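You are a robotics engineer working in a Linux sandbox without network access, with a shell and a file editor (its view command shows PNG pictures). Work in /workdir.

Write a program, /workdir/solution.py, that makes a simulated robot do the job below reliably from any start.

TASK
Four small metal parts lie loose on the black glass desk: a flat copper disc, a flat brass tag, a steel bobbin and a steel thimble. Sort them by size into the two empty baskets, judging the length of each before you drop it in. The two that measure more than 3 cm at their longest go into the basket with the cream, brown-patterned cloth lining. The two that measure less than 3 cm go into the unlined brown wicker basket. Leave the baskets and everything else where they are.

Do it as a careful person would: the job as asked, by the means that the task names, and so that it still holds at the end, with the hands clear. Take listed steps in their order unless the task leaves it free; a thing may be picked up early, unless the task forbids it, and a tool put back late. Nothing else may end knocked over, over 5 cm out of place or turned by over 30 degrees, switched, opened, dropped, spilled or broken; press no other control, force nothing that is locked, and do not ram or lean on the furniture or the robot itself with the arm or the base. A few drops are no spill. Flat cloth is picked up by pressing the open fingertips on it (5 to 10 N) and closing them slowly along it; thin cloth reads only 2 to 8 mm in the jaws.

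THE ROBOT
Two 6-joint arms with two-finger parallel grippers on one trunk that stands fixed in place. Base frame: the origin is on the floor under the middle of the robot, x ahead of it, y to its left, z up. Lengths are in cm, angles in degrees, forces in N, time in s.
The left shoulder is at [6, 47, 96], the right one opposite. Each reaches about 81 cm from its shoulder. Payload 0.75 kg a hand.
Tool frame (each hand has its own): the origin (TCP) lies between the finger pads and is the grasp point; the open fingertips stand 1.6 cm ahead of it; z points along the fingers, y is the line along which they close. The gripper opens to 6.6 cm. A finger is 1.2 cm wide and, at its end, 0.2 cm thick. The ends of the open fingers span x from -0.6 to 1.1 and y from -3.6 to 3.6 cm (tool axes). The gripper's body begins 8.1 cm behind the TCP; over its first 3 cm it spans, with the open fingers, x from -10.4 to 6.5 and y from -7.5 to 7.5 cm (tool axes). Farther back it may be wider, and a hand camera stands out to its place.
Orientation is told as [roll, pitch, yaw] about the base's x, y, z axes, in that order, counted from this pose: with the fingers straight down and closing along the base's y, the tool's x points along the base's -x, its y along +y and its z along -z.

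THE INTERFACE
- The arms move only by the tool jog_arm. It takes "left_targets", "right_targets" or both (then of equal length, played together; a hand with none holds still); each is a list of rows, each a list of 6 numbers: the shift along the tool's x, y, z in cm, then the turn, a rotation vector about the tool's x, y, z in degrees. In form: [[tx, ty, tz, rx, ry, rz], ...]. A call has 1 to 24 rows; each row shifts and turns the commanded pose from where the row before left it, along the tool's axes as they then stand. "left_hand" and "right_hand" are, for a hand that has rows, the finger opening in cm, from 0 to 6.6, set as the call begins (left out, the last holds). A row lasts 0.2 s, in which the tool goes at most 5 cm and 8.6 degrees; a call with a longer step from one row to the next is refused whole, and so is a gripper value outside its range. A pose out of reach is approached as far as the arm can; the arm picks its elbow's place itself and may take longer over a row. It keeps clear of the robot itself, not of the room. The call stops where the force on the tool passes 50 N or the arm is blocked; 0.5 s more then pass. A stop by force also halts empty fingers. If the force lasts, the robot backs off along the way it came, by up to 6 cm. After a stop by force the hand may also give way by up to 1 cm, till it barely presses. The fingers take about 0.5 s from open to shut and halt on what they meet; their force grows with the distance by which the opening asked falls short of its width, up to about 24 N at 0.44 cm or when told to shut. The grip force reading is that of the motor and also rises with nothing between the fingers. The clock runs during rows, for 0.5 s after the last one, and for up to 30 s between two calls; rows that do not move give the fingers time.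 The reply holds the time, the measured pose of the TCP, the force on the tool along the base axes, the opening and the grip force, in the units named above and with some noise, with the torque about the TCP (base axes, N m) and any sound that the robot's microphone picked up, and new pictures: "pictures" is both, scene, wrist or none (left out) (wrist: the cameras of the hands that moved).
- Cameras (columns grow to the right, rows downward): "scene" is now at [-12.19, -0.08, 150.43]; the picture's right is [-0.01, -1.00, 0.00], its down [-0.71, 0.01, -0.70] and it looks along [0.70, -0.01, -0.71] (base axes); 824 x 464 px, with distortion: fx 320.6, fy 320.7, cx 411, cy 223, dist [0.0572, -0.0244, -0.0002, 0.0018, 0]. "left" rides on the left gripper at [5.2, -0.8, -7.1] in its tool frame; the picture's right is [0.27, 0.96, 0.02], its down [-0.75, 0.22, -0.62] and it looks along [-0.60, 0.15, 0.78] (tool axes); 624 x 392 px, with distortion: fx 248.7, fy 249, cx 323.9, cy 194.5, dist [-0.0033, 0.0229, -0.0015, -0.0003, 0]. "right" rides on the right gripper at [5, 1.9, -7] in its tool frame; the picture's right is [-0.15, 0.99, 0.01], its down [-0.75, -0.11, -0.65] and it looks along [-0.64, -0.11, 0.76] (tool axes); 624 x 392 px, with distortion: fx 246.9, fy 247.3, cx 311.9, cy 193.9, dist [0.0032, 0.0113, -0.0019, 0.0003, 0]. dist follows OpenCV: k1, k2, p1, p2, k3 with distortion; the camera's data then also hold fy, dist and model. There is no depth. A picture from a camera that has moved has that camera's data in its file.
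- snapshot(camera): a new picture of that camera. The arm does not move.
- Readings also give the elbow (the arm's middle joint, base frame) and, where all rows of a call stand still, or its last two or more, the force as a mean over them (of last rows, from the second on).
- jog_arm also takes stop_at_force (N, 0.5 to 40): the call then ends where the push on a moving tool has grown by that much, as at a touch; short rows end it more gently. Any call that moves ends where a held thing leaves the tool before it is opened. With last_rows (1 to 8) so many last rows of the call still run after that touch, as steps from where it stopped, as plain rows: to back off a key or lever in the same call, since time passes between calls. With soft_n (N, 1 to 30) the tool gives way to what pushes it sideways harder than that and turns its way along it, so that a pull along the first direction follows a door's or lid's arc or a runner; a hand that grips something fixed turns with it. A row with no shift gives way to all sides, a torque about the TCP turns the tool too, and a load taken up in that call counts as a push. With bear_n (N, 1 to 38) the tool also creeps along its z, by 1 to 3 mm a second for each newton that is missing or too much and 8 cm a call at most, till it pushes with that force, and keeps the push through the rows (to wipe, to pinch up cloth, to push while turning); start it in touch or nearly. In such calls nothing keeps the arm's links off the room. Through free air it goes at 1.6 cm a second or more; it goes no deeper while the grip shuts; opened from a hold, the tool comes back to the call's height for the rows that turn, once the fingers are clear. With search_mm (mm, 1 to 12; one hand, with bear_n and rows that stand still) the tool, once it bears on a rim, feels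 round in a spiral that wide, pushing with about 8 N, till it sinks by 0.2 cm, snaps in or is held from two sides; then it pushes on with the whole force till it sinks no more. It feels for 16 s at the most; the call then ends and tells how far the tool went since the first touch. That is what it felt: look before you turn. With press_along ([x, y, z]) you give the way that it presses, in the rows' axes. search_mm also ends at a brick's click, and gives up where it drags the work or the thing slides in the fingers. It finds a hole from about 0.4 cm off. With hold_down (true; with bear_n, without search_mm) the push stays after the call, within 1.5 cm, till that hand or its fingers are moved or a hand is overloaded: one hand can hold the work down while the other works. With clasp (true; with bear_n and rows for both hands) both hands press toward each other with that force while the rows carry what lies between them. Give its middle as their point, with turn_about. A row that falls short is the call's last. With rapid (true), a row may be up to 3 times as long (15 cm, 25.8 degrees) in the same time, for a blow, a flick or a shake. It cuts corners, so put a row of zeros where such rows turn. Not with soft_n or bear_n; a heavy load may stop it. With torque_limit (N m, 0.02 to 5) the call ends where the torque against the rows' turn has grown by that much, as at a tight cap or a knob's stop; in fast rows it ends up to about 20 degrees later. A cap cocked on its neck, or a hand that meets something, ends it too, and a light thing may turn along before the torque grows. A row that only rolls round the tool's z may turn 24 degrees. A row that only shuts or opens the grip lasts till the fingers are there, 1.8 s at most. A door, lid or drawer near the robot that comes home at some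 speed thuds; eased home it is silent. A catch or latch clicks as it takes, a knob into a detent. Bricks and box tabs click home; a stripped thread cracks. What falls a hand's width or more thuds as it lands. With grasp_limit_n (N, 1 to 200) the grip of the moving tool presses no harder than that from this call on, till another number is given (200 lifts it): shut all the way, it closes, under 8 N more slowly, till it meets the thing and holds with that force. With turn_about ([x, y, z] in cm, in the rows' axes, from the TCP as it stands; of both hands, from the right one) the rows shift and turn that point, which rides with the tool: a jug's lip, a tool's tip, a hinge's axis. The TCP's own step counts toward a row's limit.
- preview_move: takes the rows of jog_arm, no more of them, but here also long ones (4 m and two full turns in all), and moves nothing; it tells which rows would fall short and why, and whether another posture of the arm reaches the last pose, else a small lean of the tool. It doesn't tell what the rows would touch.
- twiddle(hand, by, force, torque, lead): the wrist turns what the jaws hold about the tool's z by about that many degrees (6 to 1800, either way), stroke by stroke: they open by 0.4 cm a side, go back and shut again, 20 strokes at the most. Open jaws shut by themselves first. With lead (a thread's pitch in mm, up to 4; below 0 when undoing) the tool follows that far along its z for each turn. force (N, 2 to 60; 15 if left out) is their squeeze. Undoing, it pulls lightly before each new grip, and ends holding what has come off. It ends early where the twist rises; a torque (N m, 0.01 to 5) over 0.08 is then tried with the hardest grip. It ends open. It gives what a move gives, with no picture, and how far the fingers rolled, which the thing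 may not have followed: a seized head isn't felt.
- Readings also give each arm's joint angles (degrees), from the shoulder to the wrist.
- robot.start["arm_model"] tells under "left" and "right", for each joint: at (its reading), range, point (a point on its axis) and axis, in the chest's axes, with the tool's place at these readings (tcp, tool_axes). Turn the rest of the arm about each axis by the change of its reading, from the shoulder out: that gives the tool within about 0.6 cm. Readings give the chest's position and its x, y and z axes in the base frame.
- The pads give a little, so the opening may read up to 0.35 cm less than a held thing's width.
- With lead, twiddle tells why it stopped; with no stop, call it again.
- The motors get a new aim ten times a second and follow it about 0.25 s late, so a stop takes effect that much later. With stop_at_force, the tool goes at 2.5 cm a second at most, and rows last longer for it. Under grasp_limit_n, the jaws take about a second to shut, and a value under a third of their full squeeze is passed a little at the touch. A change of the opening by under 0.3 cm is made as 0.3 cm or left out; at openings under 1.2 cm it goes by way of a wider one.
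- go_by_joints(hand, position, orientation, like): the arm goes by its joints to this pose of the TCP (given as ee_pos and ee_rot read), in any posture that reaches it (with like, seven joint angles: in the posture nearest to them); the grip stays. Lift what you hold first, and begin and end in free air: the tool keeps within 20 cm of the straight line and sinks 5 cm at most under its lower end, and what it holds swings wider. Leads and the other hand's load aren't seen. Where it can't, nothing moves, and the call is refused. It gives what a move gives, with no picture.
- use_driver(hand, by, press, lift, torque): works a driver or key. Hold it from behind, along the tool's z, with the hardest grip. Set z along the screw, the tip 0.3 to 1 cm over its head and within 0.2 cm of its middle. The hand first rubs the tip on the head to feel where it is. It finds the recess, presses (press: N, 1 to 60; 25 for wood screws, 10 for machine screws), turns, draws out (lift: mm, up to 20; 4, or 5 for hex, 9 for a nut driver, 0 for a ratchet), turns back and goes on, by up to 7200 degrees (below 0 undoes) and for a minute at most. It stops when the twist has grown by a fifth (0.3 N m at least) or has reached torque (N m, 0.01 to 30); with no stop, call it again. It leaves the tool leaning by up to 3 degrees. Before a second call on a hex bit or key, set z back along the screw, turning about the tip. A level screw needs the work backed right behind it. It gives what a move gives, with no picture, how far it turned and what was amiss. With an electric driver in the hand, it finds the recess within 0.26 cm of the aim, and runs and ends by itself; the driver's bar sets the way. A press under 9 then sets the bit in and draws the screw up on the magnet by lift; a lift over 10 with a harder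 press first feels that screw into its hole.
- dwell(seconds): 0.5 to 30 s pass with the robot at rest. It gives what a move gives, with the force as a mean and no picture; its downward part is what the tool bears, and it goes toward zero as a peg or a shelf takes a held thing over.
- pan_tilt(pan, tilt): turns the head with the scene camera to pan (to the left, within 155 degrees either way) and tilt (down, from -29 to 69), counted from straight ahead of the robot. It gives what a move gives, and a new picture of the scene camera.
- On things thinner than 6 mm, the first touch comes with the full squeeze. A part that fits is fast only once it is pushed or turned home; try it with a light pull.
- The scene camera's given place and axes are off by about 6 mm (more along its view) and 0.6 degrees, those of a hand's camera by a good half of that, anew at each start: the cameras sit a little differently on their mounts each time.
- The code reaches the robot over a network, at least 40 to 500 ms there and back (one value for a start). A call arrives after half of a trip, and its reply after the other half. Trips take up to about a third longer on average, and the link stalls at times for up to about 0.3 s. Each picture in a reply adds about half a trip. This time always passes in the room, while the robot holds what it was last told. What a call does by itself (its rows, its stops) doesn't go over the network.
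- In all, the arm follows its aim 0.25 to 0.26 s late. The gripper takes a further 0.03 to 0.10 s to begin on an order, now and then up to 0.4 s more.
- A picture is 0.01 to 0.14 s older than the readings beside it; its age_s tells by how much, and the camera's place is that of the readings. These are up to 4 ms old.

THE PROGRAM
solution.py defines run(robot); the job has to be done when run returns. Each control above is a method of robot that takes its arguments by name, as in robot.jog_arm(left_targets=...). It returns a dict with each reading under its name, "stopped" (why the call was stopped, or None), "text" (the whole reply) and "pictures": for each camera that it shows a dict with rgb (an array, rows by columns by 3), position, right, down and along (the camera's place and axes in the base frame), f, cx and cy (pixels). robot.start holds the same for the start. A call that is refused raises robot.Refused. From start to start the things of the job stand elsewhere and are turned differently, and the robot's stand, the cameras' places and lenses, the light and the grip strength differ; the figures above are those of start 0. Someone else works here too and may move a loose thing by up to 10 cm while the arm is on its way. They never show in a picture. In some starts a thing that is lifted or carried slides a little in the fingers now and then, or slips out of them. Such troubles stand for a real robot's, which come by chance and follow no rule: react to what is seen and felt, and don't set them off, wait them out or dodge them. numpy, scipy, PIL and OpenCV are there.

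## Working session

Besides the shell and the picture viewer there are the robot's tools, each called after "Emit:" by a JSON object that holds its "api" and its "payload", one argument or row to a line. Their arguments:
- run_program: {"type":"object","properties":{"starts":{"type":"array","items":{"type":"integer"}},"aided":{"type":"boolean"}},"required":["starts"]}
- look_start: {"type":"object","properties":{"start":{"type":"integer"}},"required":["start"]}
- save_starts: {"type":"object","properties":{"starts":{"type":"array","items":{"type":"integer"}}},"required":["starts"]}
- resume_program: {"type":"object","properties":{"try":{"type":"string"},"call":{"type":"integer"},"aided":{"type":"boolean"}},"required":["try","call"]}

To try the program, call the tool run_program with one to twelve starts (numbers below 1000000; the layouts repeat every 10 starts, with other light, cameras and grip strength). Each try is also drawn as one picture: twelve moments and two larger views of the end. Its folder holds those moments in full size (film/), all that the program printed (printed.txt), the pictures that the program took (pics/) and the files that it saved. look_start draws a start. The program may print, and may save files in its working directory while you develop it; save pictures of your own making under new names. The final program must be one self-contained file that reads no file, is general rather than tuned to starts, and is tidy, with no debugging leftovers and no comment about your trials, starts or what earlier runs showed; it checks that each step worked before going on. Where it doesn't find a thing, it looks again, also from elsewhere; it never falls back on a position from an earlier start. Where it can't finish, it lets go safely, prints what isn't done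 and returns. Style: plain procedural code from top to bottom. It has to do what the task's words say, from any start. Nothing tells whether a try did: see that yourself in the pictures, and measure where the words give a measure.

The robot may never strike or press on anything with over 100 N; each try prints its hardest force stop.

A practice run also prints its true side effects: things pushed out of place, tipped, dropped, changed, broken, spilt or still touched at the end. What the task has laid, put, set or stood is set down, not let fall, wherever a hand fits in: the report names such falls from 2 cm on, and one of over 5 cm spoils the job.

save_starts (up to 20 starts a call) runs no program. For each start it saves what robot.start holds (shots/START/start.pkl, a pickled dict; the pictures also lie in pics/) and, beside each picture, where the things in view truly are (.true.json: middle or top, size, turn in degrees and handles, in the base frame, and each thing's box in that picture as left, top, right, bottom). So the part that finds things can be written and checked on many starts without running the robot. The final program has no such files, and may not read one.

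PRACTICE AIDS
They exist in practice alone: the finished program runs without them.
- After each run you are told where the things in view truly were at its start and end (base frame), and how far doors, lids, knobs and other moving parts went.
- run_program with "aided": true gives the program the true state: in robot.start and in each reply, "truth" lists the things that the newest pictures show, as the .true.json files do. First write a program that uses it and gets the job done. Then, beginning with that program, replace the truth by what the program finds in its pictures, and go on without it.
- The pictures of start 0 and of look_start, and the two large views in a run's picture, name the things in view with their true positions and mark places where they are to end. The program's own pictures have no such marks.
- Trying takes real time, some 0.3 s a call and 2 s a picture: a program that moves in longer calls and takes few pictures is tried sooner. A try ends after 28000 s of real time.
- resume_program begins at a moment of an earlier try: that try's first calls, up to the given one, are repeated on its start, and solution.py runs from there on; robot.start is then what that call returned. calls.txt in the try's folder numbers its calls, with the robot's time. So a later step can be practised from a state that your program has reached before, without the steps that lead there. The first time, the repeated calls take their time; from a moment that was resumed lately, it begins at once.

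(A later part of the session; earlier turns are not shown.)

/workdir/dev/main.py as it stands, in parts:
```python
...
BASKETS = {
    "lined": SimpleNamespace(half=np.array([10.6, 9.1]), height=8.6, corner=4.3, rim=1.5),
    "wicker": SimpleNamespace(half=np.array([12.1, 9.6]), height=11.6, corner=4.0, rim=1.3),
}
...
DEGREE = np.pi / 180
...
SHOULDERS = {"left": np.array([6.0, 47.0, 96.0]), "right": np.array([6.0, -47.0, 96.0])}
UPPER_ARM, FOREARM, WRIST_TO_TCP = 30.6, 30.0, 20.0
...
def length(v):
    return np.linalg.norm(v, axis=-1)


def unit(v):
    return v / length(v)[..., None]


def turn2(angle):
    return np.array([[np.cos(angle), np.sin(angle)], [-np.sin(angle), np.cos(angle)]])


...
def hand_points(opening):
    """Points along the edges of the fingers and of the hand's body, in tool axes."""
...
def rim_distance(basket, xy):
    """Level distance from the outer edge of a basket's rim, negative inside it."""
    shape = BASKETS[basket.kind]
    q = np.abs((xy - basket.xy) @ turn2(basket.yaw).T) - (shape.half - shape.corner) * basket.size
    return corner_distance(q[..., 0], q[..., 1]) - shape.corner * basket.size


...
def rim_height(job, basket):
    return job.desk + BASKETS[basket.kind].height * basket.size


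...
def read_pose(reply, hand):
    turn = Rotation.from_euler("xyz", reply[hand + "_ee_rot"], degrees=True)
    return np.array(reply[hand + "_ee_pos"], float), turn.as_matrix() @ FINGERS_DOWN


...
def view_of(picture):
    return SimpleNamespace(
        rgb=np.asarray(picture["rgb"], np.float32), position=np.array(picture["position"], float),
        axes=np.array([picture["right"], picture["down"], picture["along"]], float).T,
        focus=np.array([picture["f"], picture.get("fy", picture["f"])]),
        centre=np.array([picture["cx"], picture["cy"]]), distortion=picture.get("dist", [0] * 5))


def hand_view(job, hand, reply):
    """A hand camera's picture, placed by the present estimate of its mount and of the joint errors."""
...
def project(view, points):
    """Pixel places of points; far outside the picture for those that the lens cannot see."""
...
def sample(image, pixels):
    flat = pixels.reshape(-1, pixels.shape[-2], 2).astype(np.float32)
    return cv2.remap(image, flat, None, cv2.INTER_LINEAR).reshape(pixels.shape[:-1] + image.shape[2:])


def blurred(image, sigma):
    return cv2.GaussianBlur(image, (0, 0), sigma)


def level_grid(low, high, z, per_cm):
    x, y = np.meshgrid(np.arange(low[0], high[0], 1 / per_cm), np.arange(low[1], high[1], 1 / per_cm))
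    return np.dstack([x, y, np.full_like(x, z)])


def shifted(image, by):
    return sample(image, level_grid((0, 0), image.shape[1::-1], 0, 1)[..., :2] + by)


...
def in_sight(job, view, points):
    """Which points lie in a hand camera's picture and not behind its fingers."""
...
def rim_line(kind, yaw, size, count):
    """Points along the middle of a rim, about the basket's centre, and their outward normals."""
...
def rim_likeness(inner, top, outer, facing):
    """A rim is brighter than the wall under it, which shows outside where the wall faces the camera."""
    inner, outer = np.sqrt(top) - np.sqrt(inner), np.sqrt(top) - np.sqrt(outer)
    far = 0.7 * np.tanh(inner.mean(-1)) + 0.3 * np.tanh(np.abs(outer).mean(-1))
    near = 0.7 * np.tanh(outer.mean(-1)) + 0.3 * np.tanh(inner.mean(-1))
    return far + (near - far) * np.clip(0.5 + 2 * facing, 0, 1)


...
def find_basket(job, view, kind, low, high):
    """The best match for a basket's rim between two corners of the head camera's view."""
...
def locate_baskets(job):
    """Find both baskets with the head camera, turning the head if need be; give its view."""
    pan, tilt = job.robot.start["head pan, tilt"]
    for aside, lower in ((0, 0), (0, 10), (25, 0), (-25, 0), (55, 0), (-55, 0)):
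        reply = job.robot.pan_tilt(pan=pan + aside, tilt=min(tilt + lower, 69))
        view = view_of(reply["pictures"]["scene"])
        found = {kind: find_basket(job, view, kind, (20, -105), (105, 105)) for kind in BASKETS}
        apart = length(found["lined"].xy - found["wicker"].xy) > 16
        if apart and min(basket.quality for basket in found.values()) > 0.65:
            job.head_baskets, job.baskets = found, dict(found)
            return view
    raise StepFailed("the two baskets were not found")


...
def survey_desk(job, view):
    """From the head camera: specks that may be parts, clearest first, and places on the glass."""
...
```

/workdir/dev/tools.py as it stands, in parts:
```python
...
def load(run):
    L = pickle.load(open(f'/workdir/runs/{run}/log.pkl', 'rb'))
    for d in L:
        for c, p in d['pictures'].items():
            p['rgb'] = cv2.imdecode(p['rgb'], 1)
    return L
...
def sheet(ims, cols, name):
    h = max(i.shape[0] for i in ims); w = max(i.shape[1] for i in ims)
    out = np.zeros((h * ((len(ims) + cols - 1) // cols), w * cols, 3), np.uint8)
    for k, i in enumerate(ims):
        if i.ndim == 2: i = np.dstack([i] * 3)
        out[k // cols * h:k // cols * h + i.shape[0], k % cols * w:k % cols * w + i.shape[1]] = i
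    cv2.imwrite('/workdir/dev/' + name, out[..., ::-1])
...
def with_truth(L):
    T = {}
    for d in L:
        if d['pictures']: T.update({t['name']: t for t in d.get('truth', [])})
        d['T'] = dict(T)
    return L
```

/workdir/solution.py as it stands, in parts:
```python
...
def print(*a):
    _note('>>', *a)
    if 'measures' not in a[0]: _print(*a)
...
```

View /workdir/dev/a.png

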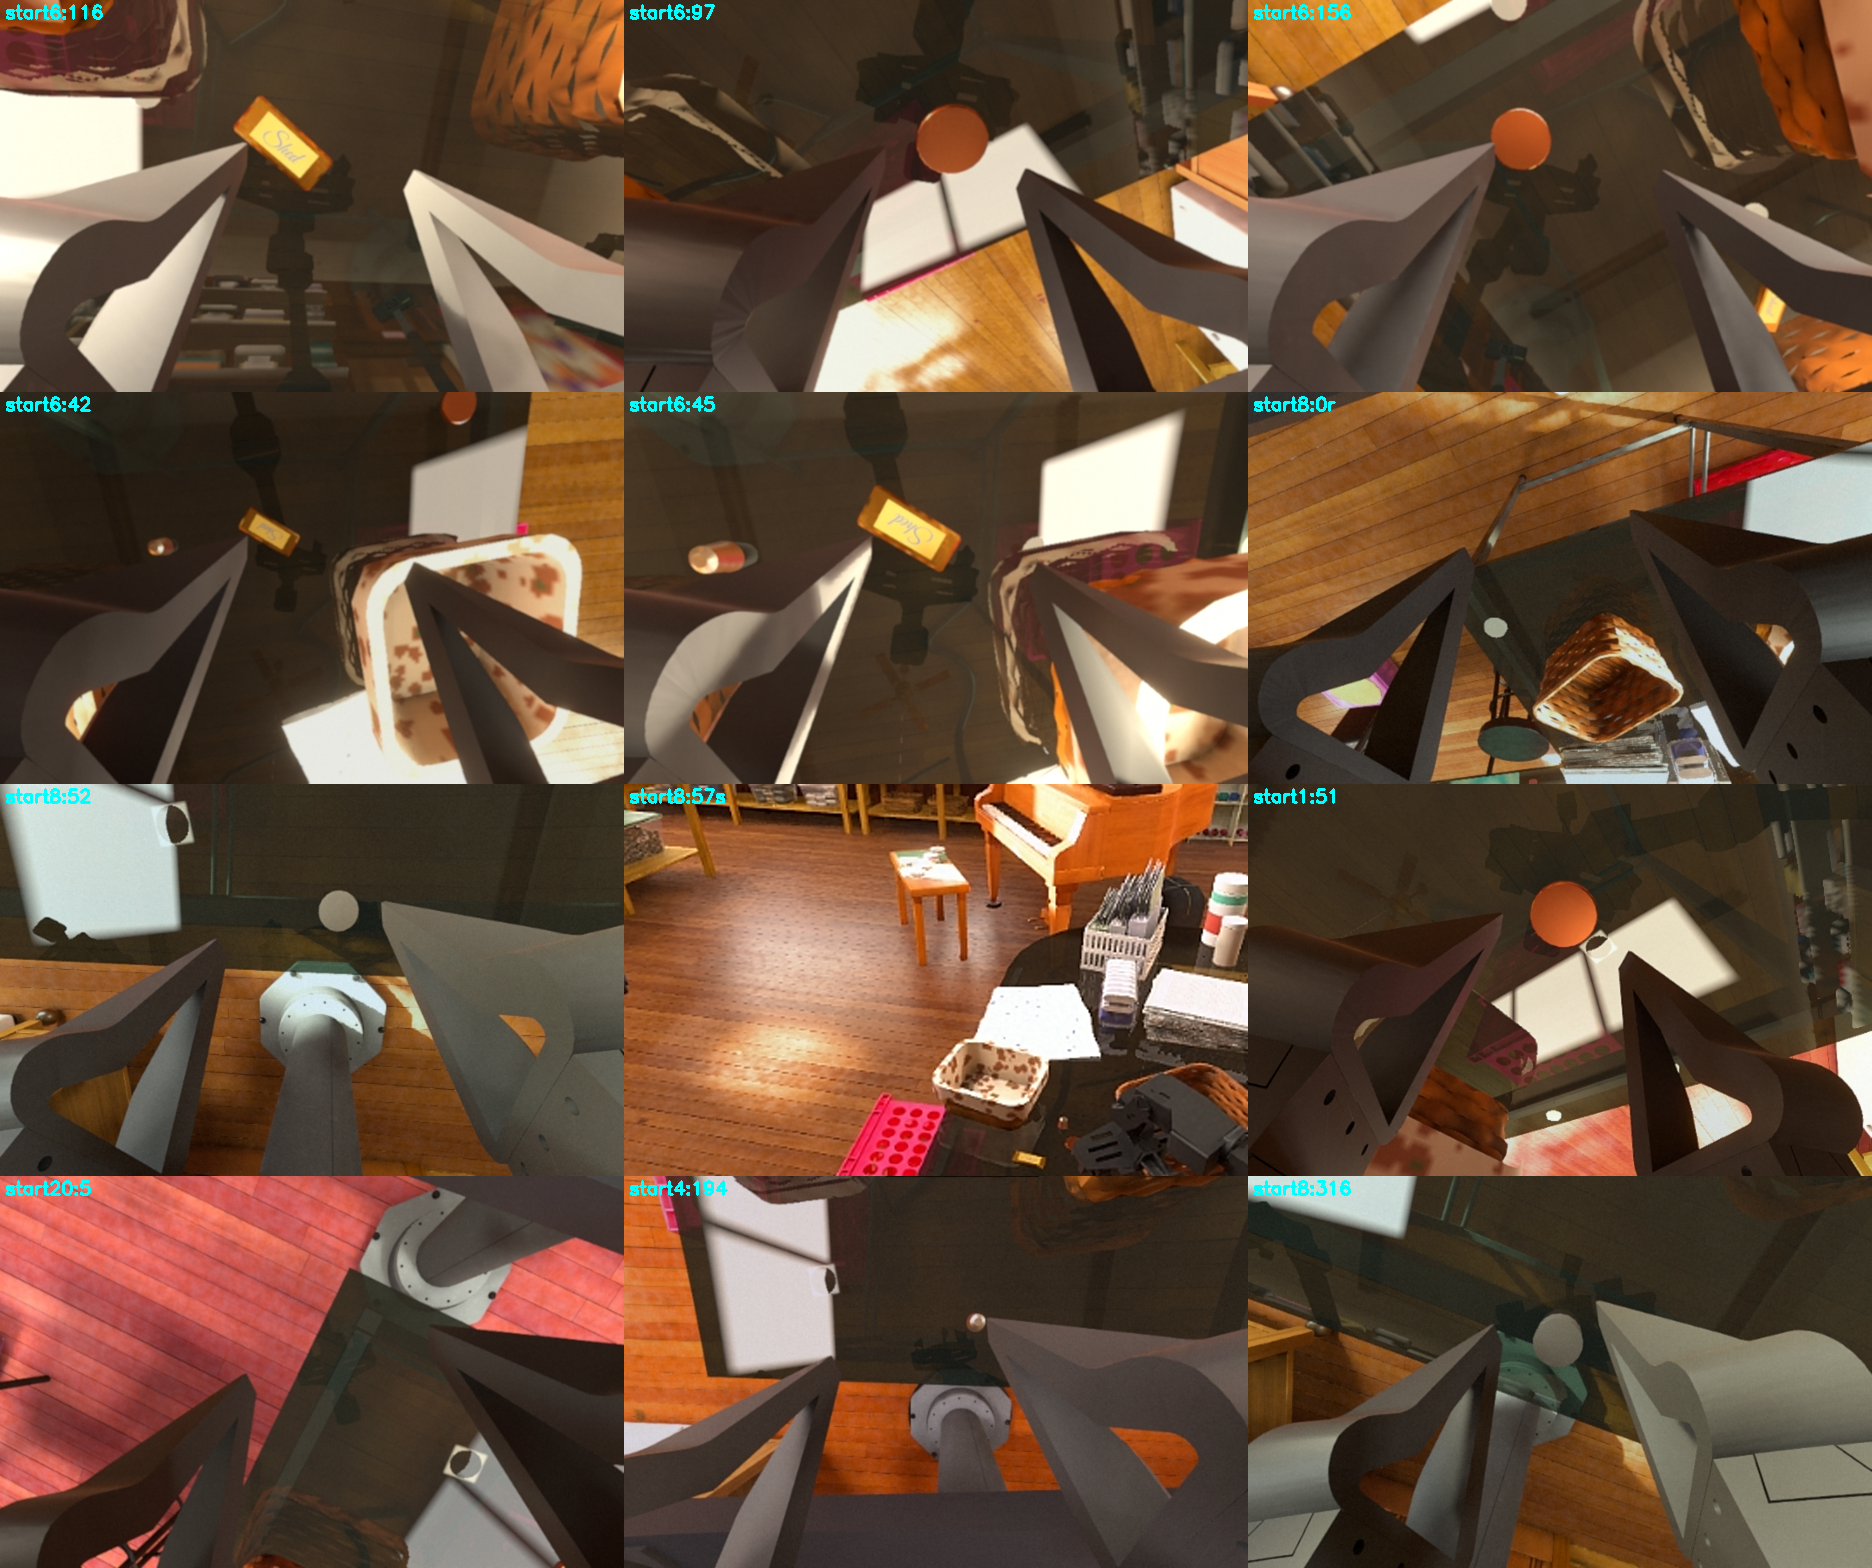

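```bash
cd /workdir/dev && cat > replay.py <<'E'
import sys,copy
from tools import *
def replay(run):
    L=load(run); G={'__name__':'x'}; exec(open(f'/workdir/runs/{run}/solution.py').read(),G); G['_REPLAY']=True; G['_print']=lambda *a:0
    S=[None]; J=[]
    class R:
        Refused=type('Refused',(Exception,),{}); start=L[0]
        def __getattr__(s,n):
            def f(**kw):
                j=J[0]; S.append(copy.deepcopy({k:getattr(j,k,None) for k in ('desk','errors','mounts','head_baskets','baskets')}))
                assert L[len(S)-1]['call']==n; return L[len(S)-1]
            return f
    p=G['park']; G['park']=lambda job,h:(J.append(job),p(job,h))
    G['run'](R()); print(run,len(S),len(L)); pickle.dump(S,open(f'/workdir/runs/{run}/states.pkl','wb'))
for r in sys.argv[1:]: replay(r)
E
(python replay.py 008_start{1,2,3,4,5} & python replay.py 008_start{6,7,9,20} 007_start0; wait) 2>&1 | tail -12
cat > t9.py <<'E'
from tools import *
from main import *
np.set_printoptions(linewidth=200,suppress=True,precision=1)
def votes_of(job,view,known,per=4,span=12):
    half=span+18
    grid=level_grid(known.xy-half,known.xy+half-1e-6,rim_height(job,known)-.3,per)
    plan=blurred(sample(view.rgb,project(view,grid)),0.25*per)
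    ok=(in_sight(job,view,grid)&(unit(view.position-grid)[...,2]>0.5)).astype(np.float32)
    tc=unit(view.position[:2]-grid[...,:2]+1e-6)
    maps=[(rim_likeness(shifted(plan,-1.3*per*n),plan,shifted(plan,1.3*per*n),tc@n)-0.3)*ok*shifted(ok,1.3*per*n)*shifted(ok,-1.3*per*n) for n in (turn2(k*np.pi/8)[0] for k in range(16))]
    line,normals=rim_line(known.kind,known.yaw,known.size,90)
    hd=np.round(np.arctan2(normals[:,1],normals[:,0])*8/np.pi).astype(int)%16; n=2*span*per+1
    v=sum(maps[k][j:j+n,i:i+n] for k,(i,j) in zip(hd,np.round(per*(line+18)).astype(int)))
    return v,grid[18*per:18*per+n,18*per:18*per+n,:2],plan*(.4+.6*ok[...,None])
if __name__=='__main__':
  ims=[]
  for run in ['008_start%d'%s for s in (1,2,3,4,5,6,7,9,20)]+['007_start0']:
    L=with_truth(load(run)); S=pickle.load(open(f'../runs/{run}/states.pkl','rb'))
    for i,(d,s) in enumerate(zip(L,S)):
        if d['tag']=='put_in_basket' and len(d['pictures'])>1:
            job=SimpleNamespace(**s); h=[k[:-8] for k in d['kw'] if k.endswith('targets')][0]; view=hand_view(job,h,d)
            b=min(job.head_baskets.values(),key=lambda b:length(b.xy-view.position[:2]))
            v,g,plan=votes_of(job,view,b); best=g.reshape(-1,2)[v.argmax()]
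            print(run,i,b.kind,'err',best-d['T'][b.kind+' basket']['centre'][:2],'head',b.xy-d['T'][b.kind+' basket']['centre'][:2],'%.0f second %.0f'%(v.max(),v[length(g-best)>2.5].max()),list(d['pictures']))
            im=plan.astype(np.uint8).copy()
            for q in rim_line(b.kind,b.yaw,b.size,40)[0]: cv2.circle(im,tuple(np.round((q+best-b.xy+30)*4).astype(int)),1,(0,255,0),-1)
            ims.append(im)
  sheet(ims,7,'a.png')
E
python t9.py
```

```text
008_start6 211 211
008_start7 242 242
008_start9 254 254
008_start20 193 193
007_start0 171 171
008_start1 283 283
008_start2 151 151
008_start3 254 254
008_start4 229 229
008_start5 240 240
008_start1 26 lined err [-9.1  5.1] head [0.9 0.1] 12 second 12 ['scene', 'left']
008_start1 80 lined err [-8.2  0.5] head [ 0.3 -0. ] 15 second 12 ['scene', 'left']
008_start1 176 wicker err [0.9 0.4] head [0.2 0.2] 18 second 12 ['scene', 'right']
008_start2 29 wicker err [0.3 0.8] head [1.3 1. ] 24 second 16 ['scene', 'right']
008_start2 66 lined err [-0.4  1.4] head [0.6 0.6] 24 second 18 ['scene', 'left']
008_start3 242 lined err [4.1 3.1] head [2.4 1.6] 16 second 11 ['scene', 'left']
008_start4 35 wicker err [ 1.6 -0.6] head [-0.4 -0.1] 14 second 13 ['scene', 'right']
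008_start4 73 lined err [-0.2 -0.1] head [ 0.8 -0.3] 25 second 14 ['scene', 'left']
008_start4 128 lined err [-0.1 -0.3] head [ 0.9 -0.3] 22 second 18 ['scene', 'left']
008_start4 214 wicker err [ 5.5 -0.5] head [ 0.  -0.2] 13 second 13 ['scene', 'right']
008_start5 48 wicker err [0.4 0. ] head [1.7 0.3] 16 second 15 ['scene', 'right']
008_start5 85 lined err [0.3 0.1] head [1.8 0.3] 23 second 12 ['scene', 'left']
008_start5 112 lined err [ 1.  -0.4] head [1.8 0.3] 25 second 13 ['scene', 'left']
008_start5 150 wicker err [-3.2 -3.6] head [1.5 0.4] 15 second 15 ['scene', 'right']
008_start6 25 wicker err [1.6 1.6] head [1.1 1.8] 13 second 13 ['scene', 'left']
008_start6 70 wicker err [ 9.1 -1.1] head [0.6 1.7] 13 second 13 ['scene', 'left']
008_start6 189 lined err [2.6 0.7] head [0.4 2.2] 17 second 16 ['scene', 'left']
008_start7 46 wicker err [-0. -0.] head [0.5 0.7] 28 second 13 ['scene', 'right']
008_start7 81 lined err [-0.4  0. ] head [0.9 0.8] 19 second 13 ['scene', 'left']
008_start7 119 lined err [-0.4  0.3] head [0.9 0.8] 20 second 19 ['scene', 'left']
008_start9 26 wicker err [ 1.3 -0.6] head [-0.4  1.2] 18 second 15 ['scene', 'right']
008_start9 63 lined err [-0.5 -0.1] head [-1.3  0.9] 12 second 9 ['scene', 'left']
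008_start9 95 lined err [-1.3  2.9] head [-1.3  0.9] 17 second 16 ['scene', 'left']
008_start9 240 wicker err [ 0.9 -0.8] head [-0.6  1.2] 14 second 14 ['scene', 'right']
008_start20 60 lined err [-0.4  0.2] head [-2.4  0.4] 24 second 20 ['scene', 'left']
008_start20 102 wicker err [0.4 0.8] head [-1.8  0.6] 22 second 18 ['scene', 'right']
008_start20 140 lined err [-0.3  0. ] head [-2.1  0.5] 22 second 14 ['scene', 'left']
008_start20 179 wicker err [0.3 0.8] head [-1.7  0.5] 29 second 18 ['scene', 'right']
007_start0 50 lined err [-0.6  0.4] head [-1.1  1.1] 19 second 16 ['scene', 'left']
007_start0 86 wicker err [-0.8  0.6] head [-0.5  1.3] 18 second 14 ['scene', 'left']
007_start0 122 lined err [-0.4 -0. ] head [-0.9  1.2] 17 second 15 ['scene', 'left']
007_start0 159 wicker err [-0.9  0.1] head [-0.4  1.3] 19 second 13 ['scene', 'left']
```

View /workdir/dev/a.png

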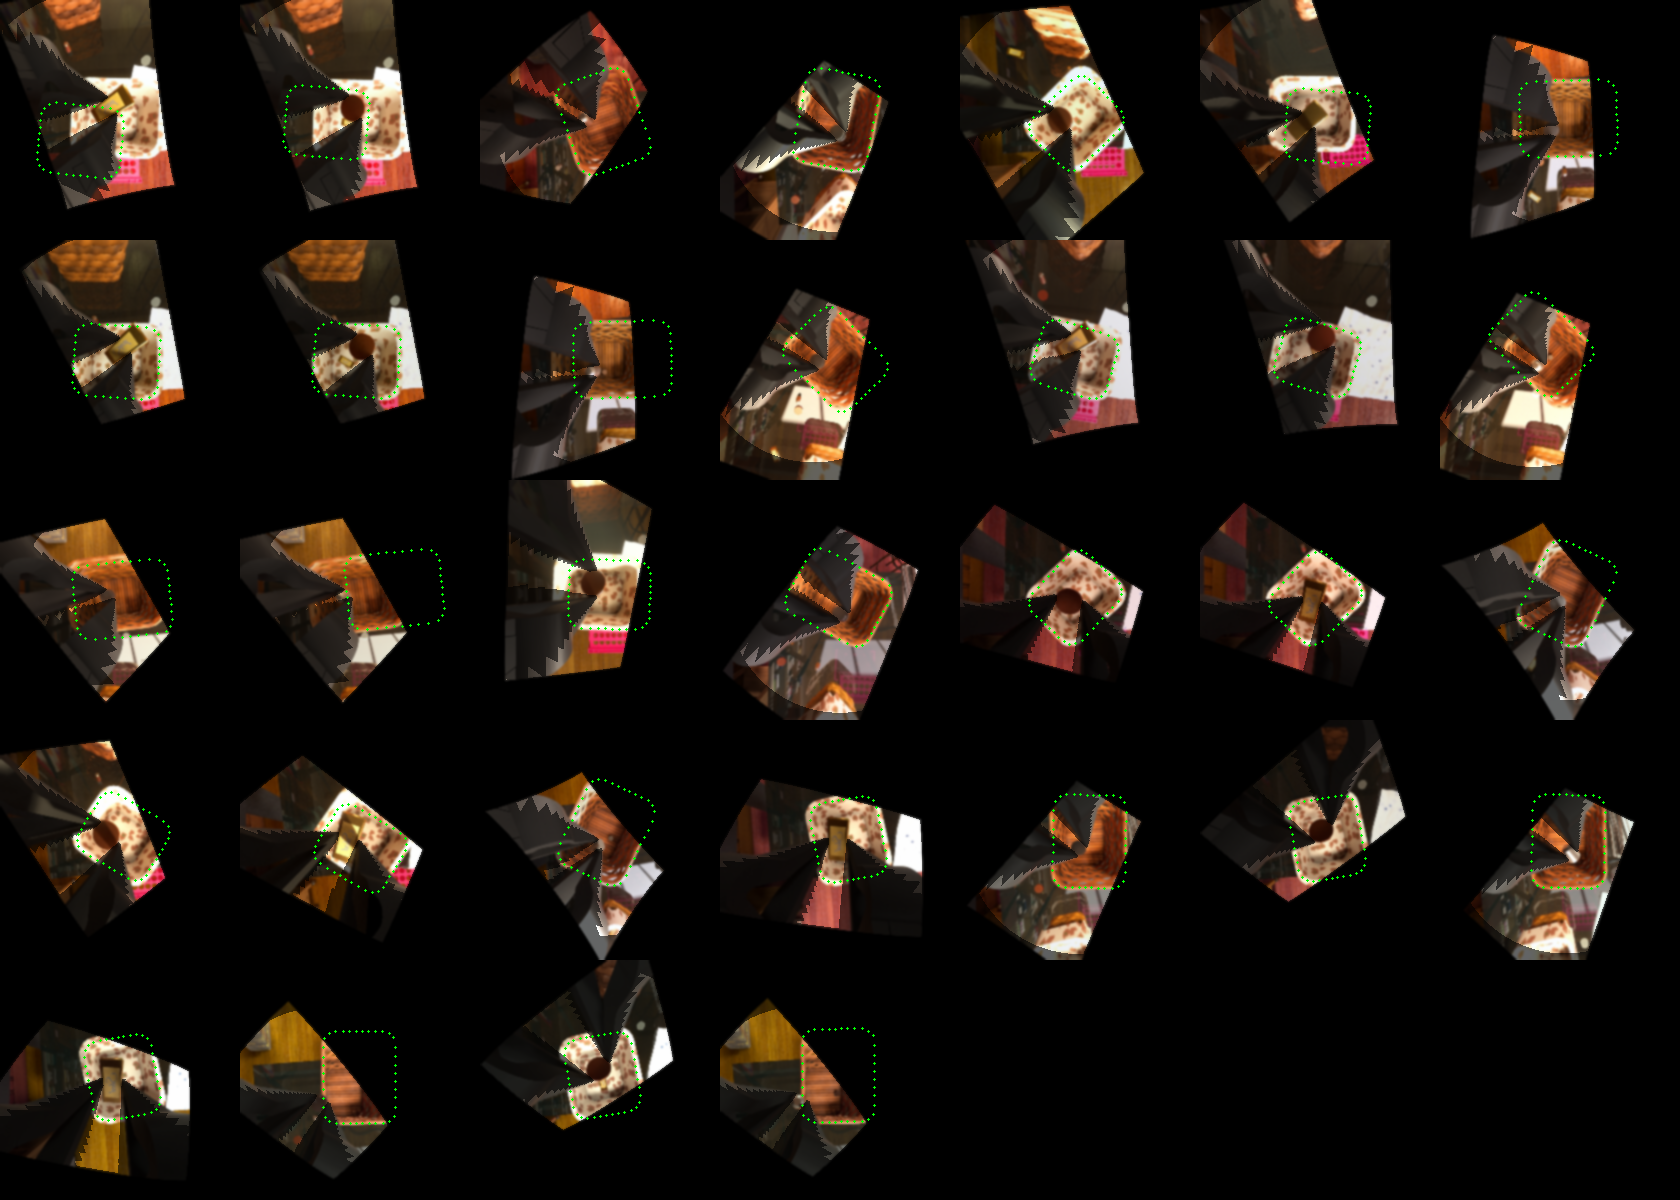

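```bash
cd /workdir/dev && cat > t10.py <<'E'
from tools import *
from main import *
np.set_printoptions(linewidth=200,suppress=True,precision=2)
E1={k:[] for k in BASKETS};E4={k:[] for k in BASKETS};SZ={k:[] for k in BASKETS}; RES={}
for run,i in [('005_start%d'%s,3) for s in range(20,30)]+[('006_start%d'%s,3) for s in list(range(30,40))+[6,46]]+[('008_start%d'%s,None) for s in (1,2,3,4,5,7,8,9)]:
    L=with_truth(load(run)[:6]); i=i or [k for k,d in enumerate(L) if d['call']=='pan_tilt'][0]
    d=L[i]; T=d['T']; job=SimpleNamespace(desk=T['lined basket']['foot_top_z'][0]); view=view_of(d['pictures']['scene'])
    job.baskets={k:find_basket(job,view,k,(20,-105),(105,105)) for k in BASKETS}; sv=survey_desk(job,view)
    obs=[]
    for n in ('thimble','steel bobbin','copper disc','brass fob'):
        if n not in T: continue
        m=np.nonzero(length(sv.specks-T[n]['centre'][:2])<3.5)[0]
        if len(m): obs.append((unit(np.r_[sv.specks[m[0]],job.desk+.4]-view.position),np.r_[T[n]['centre'][:2],job.desk+(1.1 if n[0] in 'ts' else .25)],sv.clarity[m[0]],n))
    def hit(x,ray,z):
        o=view.position+x[:3]*.7; r=Rotation.from_rotvec(x[3:]*.6*DEGREE).apply(ray); return (o+r*(z-o[2])/r[2])[:2]
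    for sub in [[o] for o in obs]+[obs]:
        x=least_squares(lambda x:np.r_[x,np.concatenate([(hit(x,r,X[2])-X[:2])/.25 for r,X,c,n in sub])],np.zeros(6)).x
        for k,b in job.baskets.items():
            z=rim_height(job,b)-.3; e=hit(x,np.r_[b.xy,z]-view.position,z)-T[k+' basket']['centre'][:2]
            (E4 if sub is obs else E1)[k].append(e)
    for r,X,c,n in obs: RES.setdefault(n,[]).append(hit(x,r,X[2])-X[:2])
    for k,b in job.baskets.items(): t=T[k+' basket']; SZ[k].append([*(b.size*BASKETS[k].half-np.sort(t['size'][:2])[::-1]/2),b.size*BASKETS[k].height-t['size'][2]])
for k in BASKETS:
    for E in (E1,E4): e=np.array(E[k]); print(k,len(e),e.mean(0),e.std(0),np.percentile(length(e-e.mean(0)),[50,90,100]))
    print('size',np.mean(SZ[k],0),np.std(SZ[k],0))
for n in RES: print(n,len(RES[n]),np.mean(RES[n],0),np.std(RES[n],0))
E
python t10.py &
cat > t11.py <<'E'
from tools import *
from main import *
np.set_printoptions(linewidth=200,suppress=True,precision=2)
def arm_mask(job,view,reply):
    mask=np.zeros(view.rgb.shape[:2],np.uint8)
    ball=4.5*unit(np.delete(np.mgrid[-1:2,-1:2,-1:2].reshape(3,-1).T,13,0))
    for hand,shoulder in SHOULDERS.items():
        p,R=read_pose(reply,hand); elbow=np.array(reply[hand+'_elbow']); wrist=p-WRIST_TO_TCP*R[:,2]
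        for points in (p+hand_points(6.6)@R.T,np.vstack([ball+wrist,ball+elbow]),np.vstack([ball+elbow,ball+shoulder])):
            px=project(view,points); px=px[px[:,0]>-1000]
            if len(px): cv2.fillConvexPoly(mask,cv2.convexHull(px.astype(np.int32)),1)
    return cv2.dilate(mask,np.ones((9,9),np.uint8)).astype(np.float32)
def texture(rgb):
    g=np.log(blurred(rgb.mean(-1),0.8)+15); g=g-blurred(g,3); return g/np.sqrt(blurred(g*g,3)+0.03**2)
def follow(job,old,new,mask,b):
    grid=level_grid(b.xy-16,b.xy+16,rim_height(job,b),2); pts=grid[rim_distance(b,grid[...,:2])<0.5]
    shifts=np.pad(np.mgrid[-12:12.1:.4,-12:12.1:.4].reshape(2,-1).T,((0,0),(0,1)))
    ref=sample(texture(old.rgb),project(old,pts)); px=project(new,pts+shifts[:,None])
    vis=1-sample(mask,px); sc=(sample(texture(new.rgb),px)*vis)@ref/(vis@ref**2+0.1*ref@ref)
    z=length(shifts)<1.0; k=sc.argmax()
    return vis[z].mean(),sc[z].max(),sc[length(shifts)>1.5].max(),shifts[k,:2]
ims=[]
for run in ['008_start%d'%s for s in (1,2,3,4,5,6,7,9,20)]:
    L=with_truth(load(run)); S=pickle.load(open(f'../runs/{run}/states.pkl','rb')); out=[]; first=None
    for i,d in enumerate(L):
        if d['call']=='pan_tilt' and i+1<len(S): old=view_of(d['pictures']['scene']); job=SimpleNamespace(**S[i+1]); first=first or (job,old)
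        elif i and d['call']!='pan_tilt' and 'scene' in d['pictures']:
            new=view_of(d['pictures']['scene']); m=arm_mask(job,new,d)
            for b in job.head_baskets.values():
                r=follow(job,old,new,m,b); out.append((*r[:3],i))
                if r[2]>r[1]-.1:
                    print(run,i,d['tag'],b.kind,np.array(r[:3]),r[3]); c=project(new,np.r_[b.xy,85]).astype(int); ims.append(cv2.resize((new.rgb*(1-.3*m[...,None])+m[...,None]*[0,0,70]).astype(np.uint8)[max(c[1]-70,0):c[1]+70,c[0]-90:c[0]+90],None,fx=1.5,fy=1.5))
            if run[-1]=='7' and i<130: r=follow(*first,new,m,first[0].head_baskets['wicker']); print('   true move',i,np.array(r[:3]),r[3])
    o=np.array(out); print(run,len(o),'vis',np.percentile(o[:,0],[0,10,50]),'same',np.percentile(o[:,1],[0,10,50]),'other',np.percentile(o[:,2],[50,90,100]))
sheet(ims[:24],6,'a.png')
E
python t11.py > t11.out; wait; cat t11.out
```

```text
lined 117 [-0.01  0.22] [0.82 0.79] [0.65 1.72 3.43]
lined 30 [-0.07 -0.01] [0.56 0.54] [0.53 1.35 1.86]
size [0.26 0.24 0.23] [0.19 0.16 0.16]
wicker 117 [-0.1  0.4] [0.74 0.54] [0.53 1.59 2.33]
wicker 30 [-0.5   0.43] [0.52 0.4 ] [0.37 0.9  2.09]
size [0.2  0.18 0.19] [0.12 0.1  0.12]
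thimble 28 [0.46 0.21] [0.28 0.34]
steel bobbin 30 [-0.2   0.03] [0.22 0.26]
copper disc 30 [-0.11  0.09] [0.31 0.3 ]
brass fob 29 [-0.17 -0.32] [0.38 0.49]
008_start1 7 inspect/measure lined [0.   0.   0.28] [-9.6  6.8]
008_start1 13 pick_up lined [0.   0.   0.26] [-9.6  7.6]
008_start1 49 pick_up lined [0.   0.01 0.23] [-9.2 11.6]
008_start1 50 pick_up lined [0.05 0.28 0.27] [0. 0.]
008_start1 66 pick_up lined [0.   0.01 0.24] [-9.2 11.6]
008_start1 67 pick_up lined [0.05 0.28 0.27] [0. 0.]
008_start1 97 inspect/measure lined [0.   0.   0.21] [-8.  -2.8]
008_start1 104 inspect/measure lined [0.01 0.11 0.26] [-4.  -0.4]
008_start1 110 pick_up lined [0.   0.   0.22] [-8.  -2.4]
008_start1 126 put_on_desk lined [0.03 0.4  0.34] [0.4 0. ]
008_start1 147 inspect/measure lined [0.   0.   0.14] [10.4 -4. ]
008_start1 163 pick_up wicker [0.   0.06 0.19] [-8.  4.]
008_start1 164 pick_up wicker [0.04 0.24 0.17] [0.4 0. ]
008_start1 193 inspect/measure lined [0.   0.   0.21] [-8.  -0.8]
008_start1 201 inspect/measure wicker [0.03 0.25 0.21] [0. 0.]
008_start1 207 inspect/measure lined [0.   0.   0.21] [-8.  0.]
008_start1 213 inspect/measure lined [0.   0.   0.22] [-8.  -2.8]
008_start1 221 inspect/measure wicker [0.03 0.25 0.21] [0. 0.]
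008_start1 227 inspect/measure lined [0.   0.   0.21] [-8.  -2.8]
008_start1 233 inspect/measure lined [0.   0.   0.21] [-8.  -3.2]
008_start1 241 inspect/measure wicker [0.03 0.23 0.2 ] [0. 0.]
008_start1 247 inspect/measure lined [0.   0.   0.22] [-8.  -2.4]
008_start1 255 inspect/measure wicker [0.02 0.23 0.22] [0. 0.]
008_start1 261 inspect/measure lined [0.   0.   0.23] [-8.  -2.4]
008_start1 269 inspect/measure wicker [0.03 0.25 0.21] [0. 0.]
008_start1 275 inspect/measure lined [0.   0.   0.22] [-8.  -2.4]
008_start1 281 inspect/measure lined [0.   0.   0.22] [-8.  -2.4]
008_start1 86 vis [0.   0.   0.87] same [0.   0.   0.89] other [0.28 0.34 0.45]
008_start2 8 inspect/measure wicker [0.01 0.09 0.27] [-0.8  8.8]
008_start2 14 pick_up wicker [0.   0.   0.17] [-6.   8.8]
008_start2 15 pick_up wicker [0.04 0.29 0.31] [-0.8  8.8]
008_start2 47 inspect/measure lined [0.   0.   0.21] [2.4 9.2]
008_start2 48 vis [0.   0.11 0.79] same [0.   0.56 0.86] other [0.26 0.4  0.41]
008_start3 8 inspect/measure lined [0.  0.  0.1] [6.8 9.2]
008_start3 37 pick_up lined [0.05 0.31 0.22] [0. 0.]
008_start3 38 pick_up lined [0.01 0.23 0.15] [0.4 0. ]
008_start3 55 pick_up lined [0.04 0.26 0.22] [-0.4  0.4]
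008_start3 74 pick_up lined [0.05 0.28 0.22] [0. 0.]
008_start3 101 pick_up lined [0.04 0.25 0.24] [0. 0.]
008_start3 102 pick_up lined [0.02 0.2  0.16] [0.4 0. ]
008_start3 128 pick_up lined [0.04 0.26 0.22] [-0.4  0.4]
008_start3 146 pick_up lined [0.04 0.27 0.21] [0. 0.]
008_start3 164 pick_up lined [0.04 0.26 0.22] [-0.4  0.4]
008_start3 165 pick_up lined [0.03 0.26 0.17] [0.4 0. ]
008_start3 183 pick_up lined [0.04 0.26 0.23] [-0.4  0.4]
008_start3 184 pick_up lined [0.02 0.19 0.16] [0.4 0. ]
008_start3 202 pick_up lined [0.03 0.25 0.23] [-0.4  0.4]
008_start3 203 pick_up lined [0.02 0.16 0.17] [ 9.2 -8. ]
008_start3 229 pick_up lined [0.02 0.23 0.2 ] [-0.4  0. ]
008_start3 94 vis [0.   0.03 0.92] same [0.   0.26 0.89] other [0.35 0.38 0.41]
008_start4 7 inspect/measure lined [0.   0.03 0.19] [ 8.8 -9.6]
008_start4 53 inspect/measure lined [0.   0.03 0.26] [ 9.2 -9.6]
008_start4 59 pick_up lined [0.   0.01 0.24] [-0.8  8.8]
008_start4 60 pick_up lined [0.05 0.31 0.25] [0. 0.]
008_start4 90 inspect/measure lined [0.   0.04 0.21] [-4.  -3.2]
008_start4 96 pick_up lined [0.   0.01 0.2 ] [-4. -4.]
008_start4 107 inspect/measure lined [0.03 0.26 0.21] [0. 0.]
008_start4 114 pick_up lined [0.01 0.13 0.24] [-4. -4.]
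008_start4 152 pick_up lined [0.01 0.04 0.2 ] [ 9.6 -4.8]
008_start4 186 inspect/measure lined [0.   0.02 0.16] [-11.2   5.2]
008_start4 201 pick_up wicker [0.03 0.26 0.19] [0. 0.]
008_start4 70 vis [0.   0.01 0.88] same [0.01 0.12 0.89] other [0.24 0.37 0.44]
008_start5 7 inspect/measure lined [0.   0.   0.27] [-3.6 -2.4]
008_start5 15 inspect/measure wicker [0.   0.   0.16] [7.6 7.6]
008_start5 21 inspect/measure lined [0.   0.   0.25] [10.   9.6]
008_start5 29 inspect/measure wicker [0.   0.   0.15] [6.4 7.6]
008_start5 35 pick_up wicker [0.   0.   0.18] [8.  7.6]
008_start5 72 pick_up lined [0.01 0.15 0.27] [ 6.8 -7.2]
008_start5 73 pick_up lined [0.01 0.04 0.17] [ 6.8 -7.2]
008_start5 100 pick_up lined [0.05 0.38 0.37] [0. 0.]
008_start5 101 pick_up lined [0.   0.   0.29] [12.  0.]
008_start5 130 inspect/measure wicker [0.   0.   0.21] [7.2 7.6]
008_start5 136 pick_up wicker [0.   0.   0.16] [7.2 7.6]
008_start5 54 vis [0.   0.   0.99] same [0.  0.  0.9] other [0.28 0.3  0.37]
008_start6 25 put_in_basket lined [0.15 0.07 0.25] [-5.6  8. ]
008_start6 59 pick_up lined [0.01 0.15 0.18] [-10.4  -3.2]
008_start6 70 put_in_basket lined [0.08 0.11 0.23] [-5.2  9.2]
008_start6 115 inspect/measure lined [0.   0.01 0.23] [-6.4 11.2]
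008_start6 142 inspect/measure lined [0.   0.   0.26] [-6.4  8. ]
008_start6 54 vis [0.   0.1  0.99] same [0.   0.42 0.9 ] other [0.28 0.32 0.38]
008_start7 8 inspect/measure wicker [0.   0.01 0.42] [6.4 1.6]
   true move 8 [0.   0.01 0.42] [6.4 1.6]
008_start7 14 pick_up wicker [0.15 0.2  0.63] [6.4 1.6]
   true move 14 [0.15 0.2  0.63] [6.4 1.6]
008_start7 25 inspect/measure wicker [0.02 0.23 0.25] [ 8.8 -0.8]
   true move 25 [0.   0.   0.21] [7.2 2. ]
008_start7 31 pick_up wicker [0.02 0.23 0.2 ] [0.4 0. ]
   true move 31 [0.   0.02 0.21] [6.8 1.6]
   true move 32 [0.03 0.09 0.55] [6.4 1.6]
   true move 33 [0.36 0.12 0.66] [6.  1.6]
   true move 46 [0.76 0.04 0.66] [6.  1.6]
   true move 47 [0.72 0.03 0.64] [6.  1.6]
   true move 63 [1.   0.03 0.69] [6.  1.6]
   true move 69 [1.   0.03 0.69] [6.  1.6]
008_start7 70 pick_up lined [0.   0.06 0.22] [-12.   -8.8]
   true move 70 [1.   0.03 0.69] [6.  1.6]
   true move 71 [1.   0.03 0.69] [6.  1.6]
   true move 81 [1.   0.02 0.69] [6.  1.6]
   true move 82 [1.   0.02 0.69] [6.  1.6]
   true move 98 [1.   0.03 0.69] [6.  1.6]
008_start7 104 pick_up lined [0.   0.   0.19] [-11.6  -8.4]
   true move 104 [0.92 0.01 0.66] [6.  1.6]
   true move 105 [0.93 0.02 0.66] [6.  1.6]
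   true move 106 [0.98 0.03 0.69] [6.  1.6]
   true move 119 [1.   0.02 0.69] [6.  1.6]
   true move 120 [1.   0.02 0.69] [6.  1.6]
008_start7 171 pick_up lined [0.   0.   0.18] [-11.6  -8.4]
008_start7 182 put_on_desk lined [0.06 0.44 0.39] [0.4 0. ]
008_start7 204 inspect/measure lined [0.03 0.33 0.29] [0. 0.]
008_start7 210 inspect/measure lined [0.05 0.43 0.37] [0. 0.]
008_start7 216 inspect/measure lined [0.04 0.39 0.35] [0. 0.]
008_start7 222 inspect/measure lined [0.04 0.41 0.37] [0. 0.]
008_start7 228 inspect/measure lined [0.04 0.4  0.35] [0. 0.]
008_start7 234 inspect/measure lined [0.04 0.39 0.36] [0. 0.]
008_start7 240 inspect/measure lined [0.05 0.43 0.37] [0. 0.]
008_start7 72 vis [0.   0.04 0.92] same [0.   0.33 0.89] other [0.27 0.36 0.63]
008_start9 8 inspect/measure wicker [0.   0.   0.25] [ 4.8 -5.2]
008_start9 14 pick_up wicker [0.   0.01 0.18] [-8.8  3.2]
008_start9 44 inspect/measure lined [0.   0.   0.16] [-12.    0.8]
008_start9 50 pick_up lined [0.03 0.23 0.27] [-10.8  -2.8]
008_start9 51 pick_up lined [0.03 0.25 0.23] [0.4 0. ]
008_start9 75 inspect/measure lined [0.02 0.22 0.19] [ 0.  -0.4]
008_start9 83 pick_up lined [0.01 0.09 0.32] [-10.8  -2.8]
008_start9 127 pick_up lined [0.04 0.36 0.33] [0.4 0. ]
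008_start9 227 pick_up wicker [0.02 0.18 0.25] [10.4  4.4]
008_start9 76 vis [0.   0.03 0.92] same [0.   0.28 0.89] other [0.24 0.27 0.36]
008_start20 11 inspect/measure lined [0.   0.   0.16] [-3.6 -1.2]
008_start20 47 pick_up lined [0.04 0.25 0.21] [0. 0.]
008_start20 48 pick_up lined [0.02 0.15 0.19] [-3.6  1.6]
008_start20 49 pick_up lined [0.02 0.21 0.18] [0. 0.]
008_start20 85 inspect/measure wicker [0.   0.   0.25] [ 6.  10.8]
008_start20 91 pick_up wicker [0.01 0.13 0.23] [ 6.4 11.2]
008_start20 120 inspect/measure lined [0.03 0.27 0.21] [0. 0.]
008_start20 128 pick_up lined [0.01 0.07 0.22] [-8.  0.]
008_start20 161 inspect/measure wicker [0.   0.   0.22] [11.2 11.2]
008_start20 166 pick_up wicker [0.   0.01 0.24] [10.8  6.8]
008_start20 62 vis [0.   0.02 0.92] same [0.   0.16 0.88] other [0.24 0.31 0.37]
```

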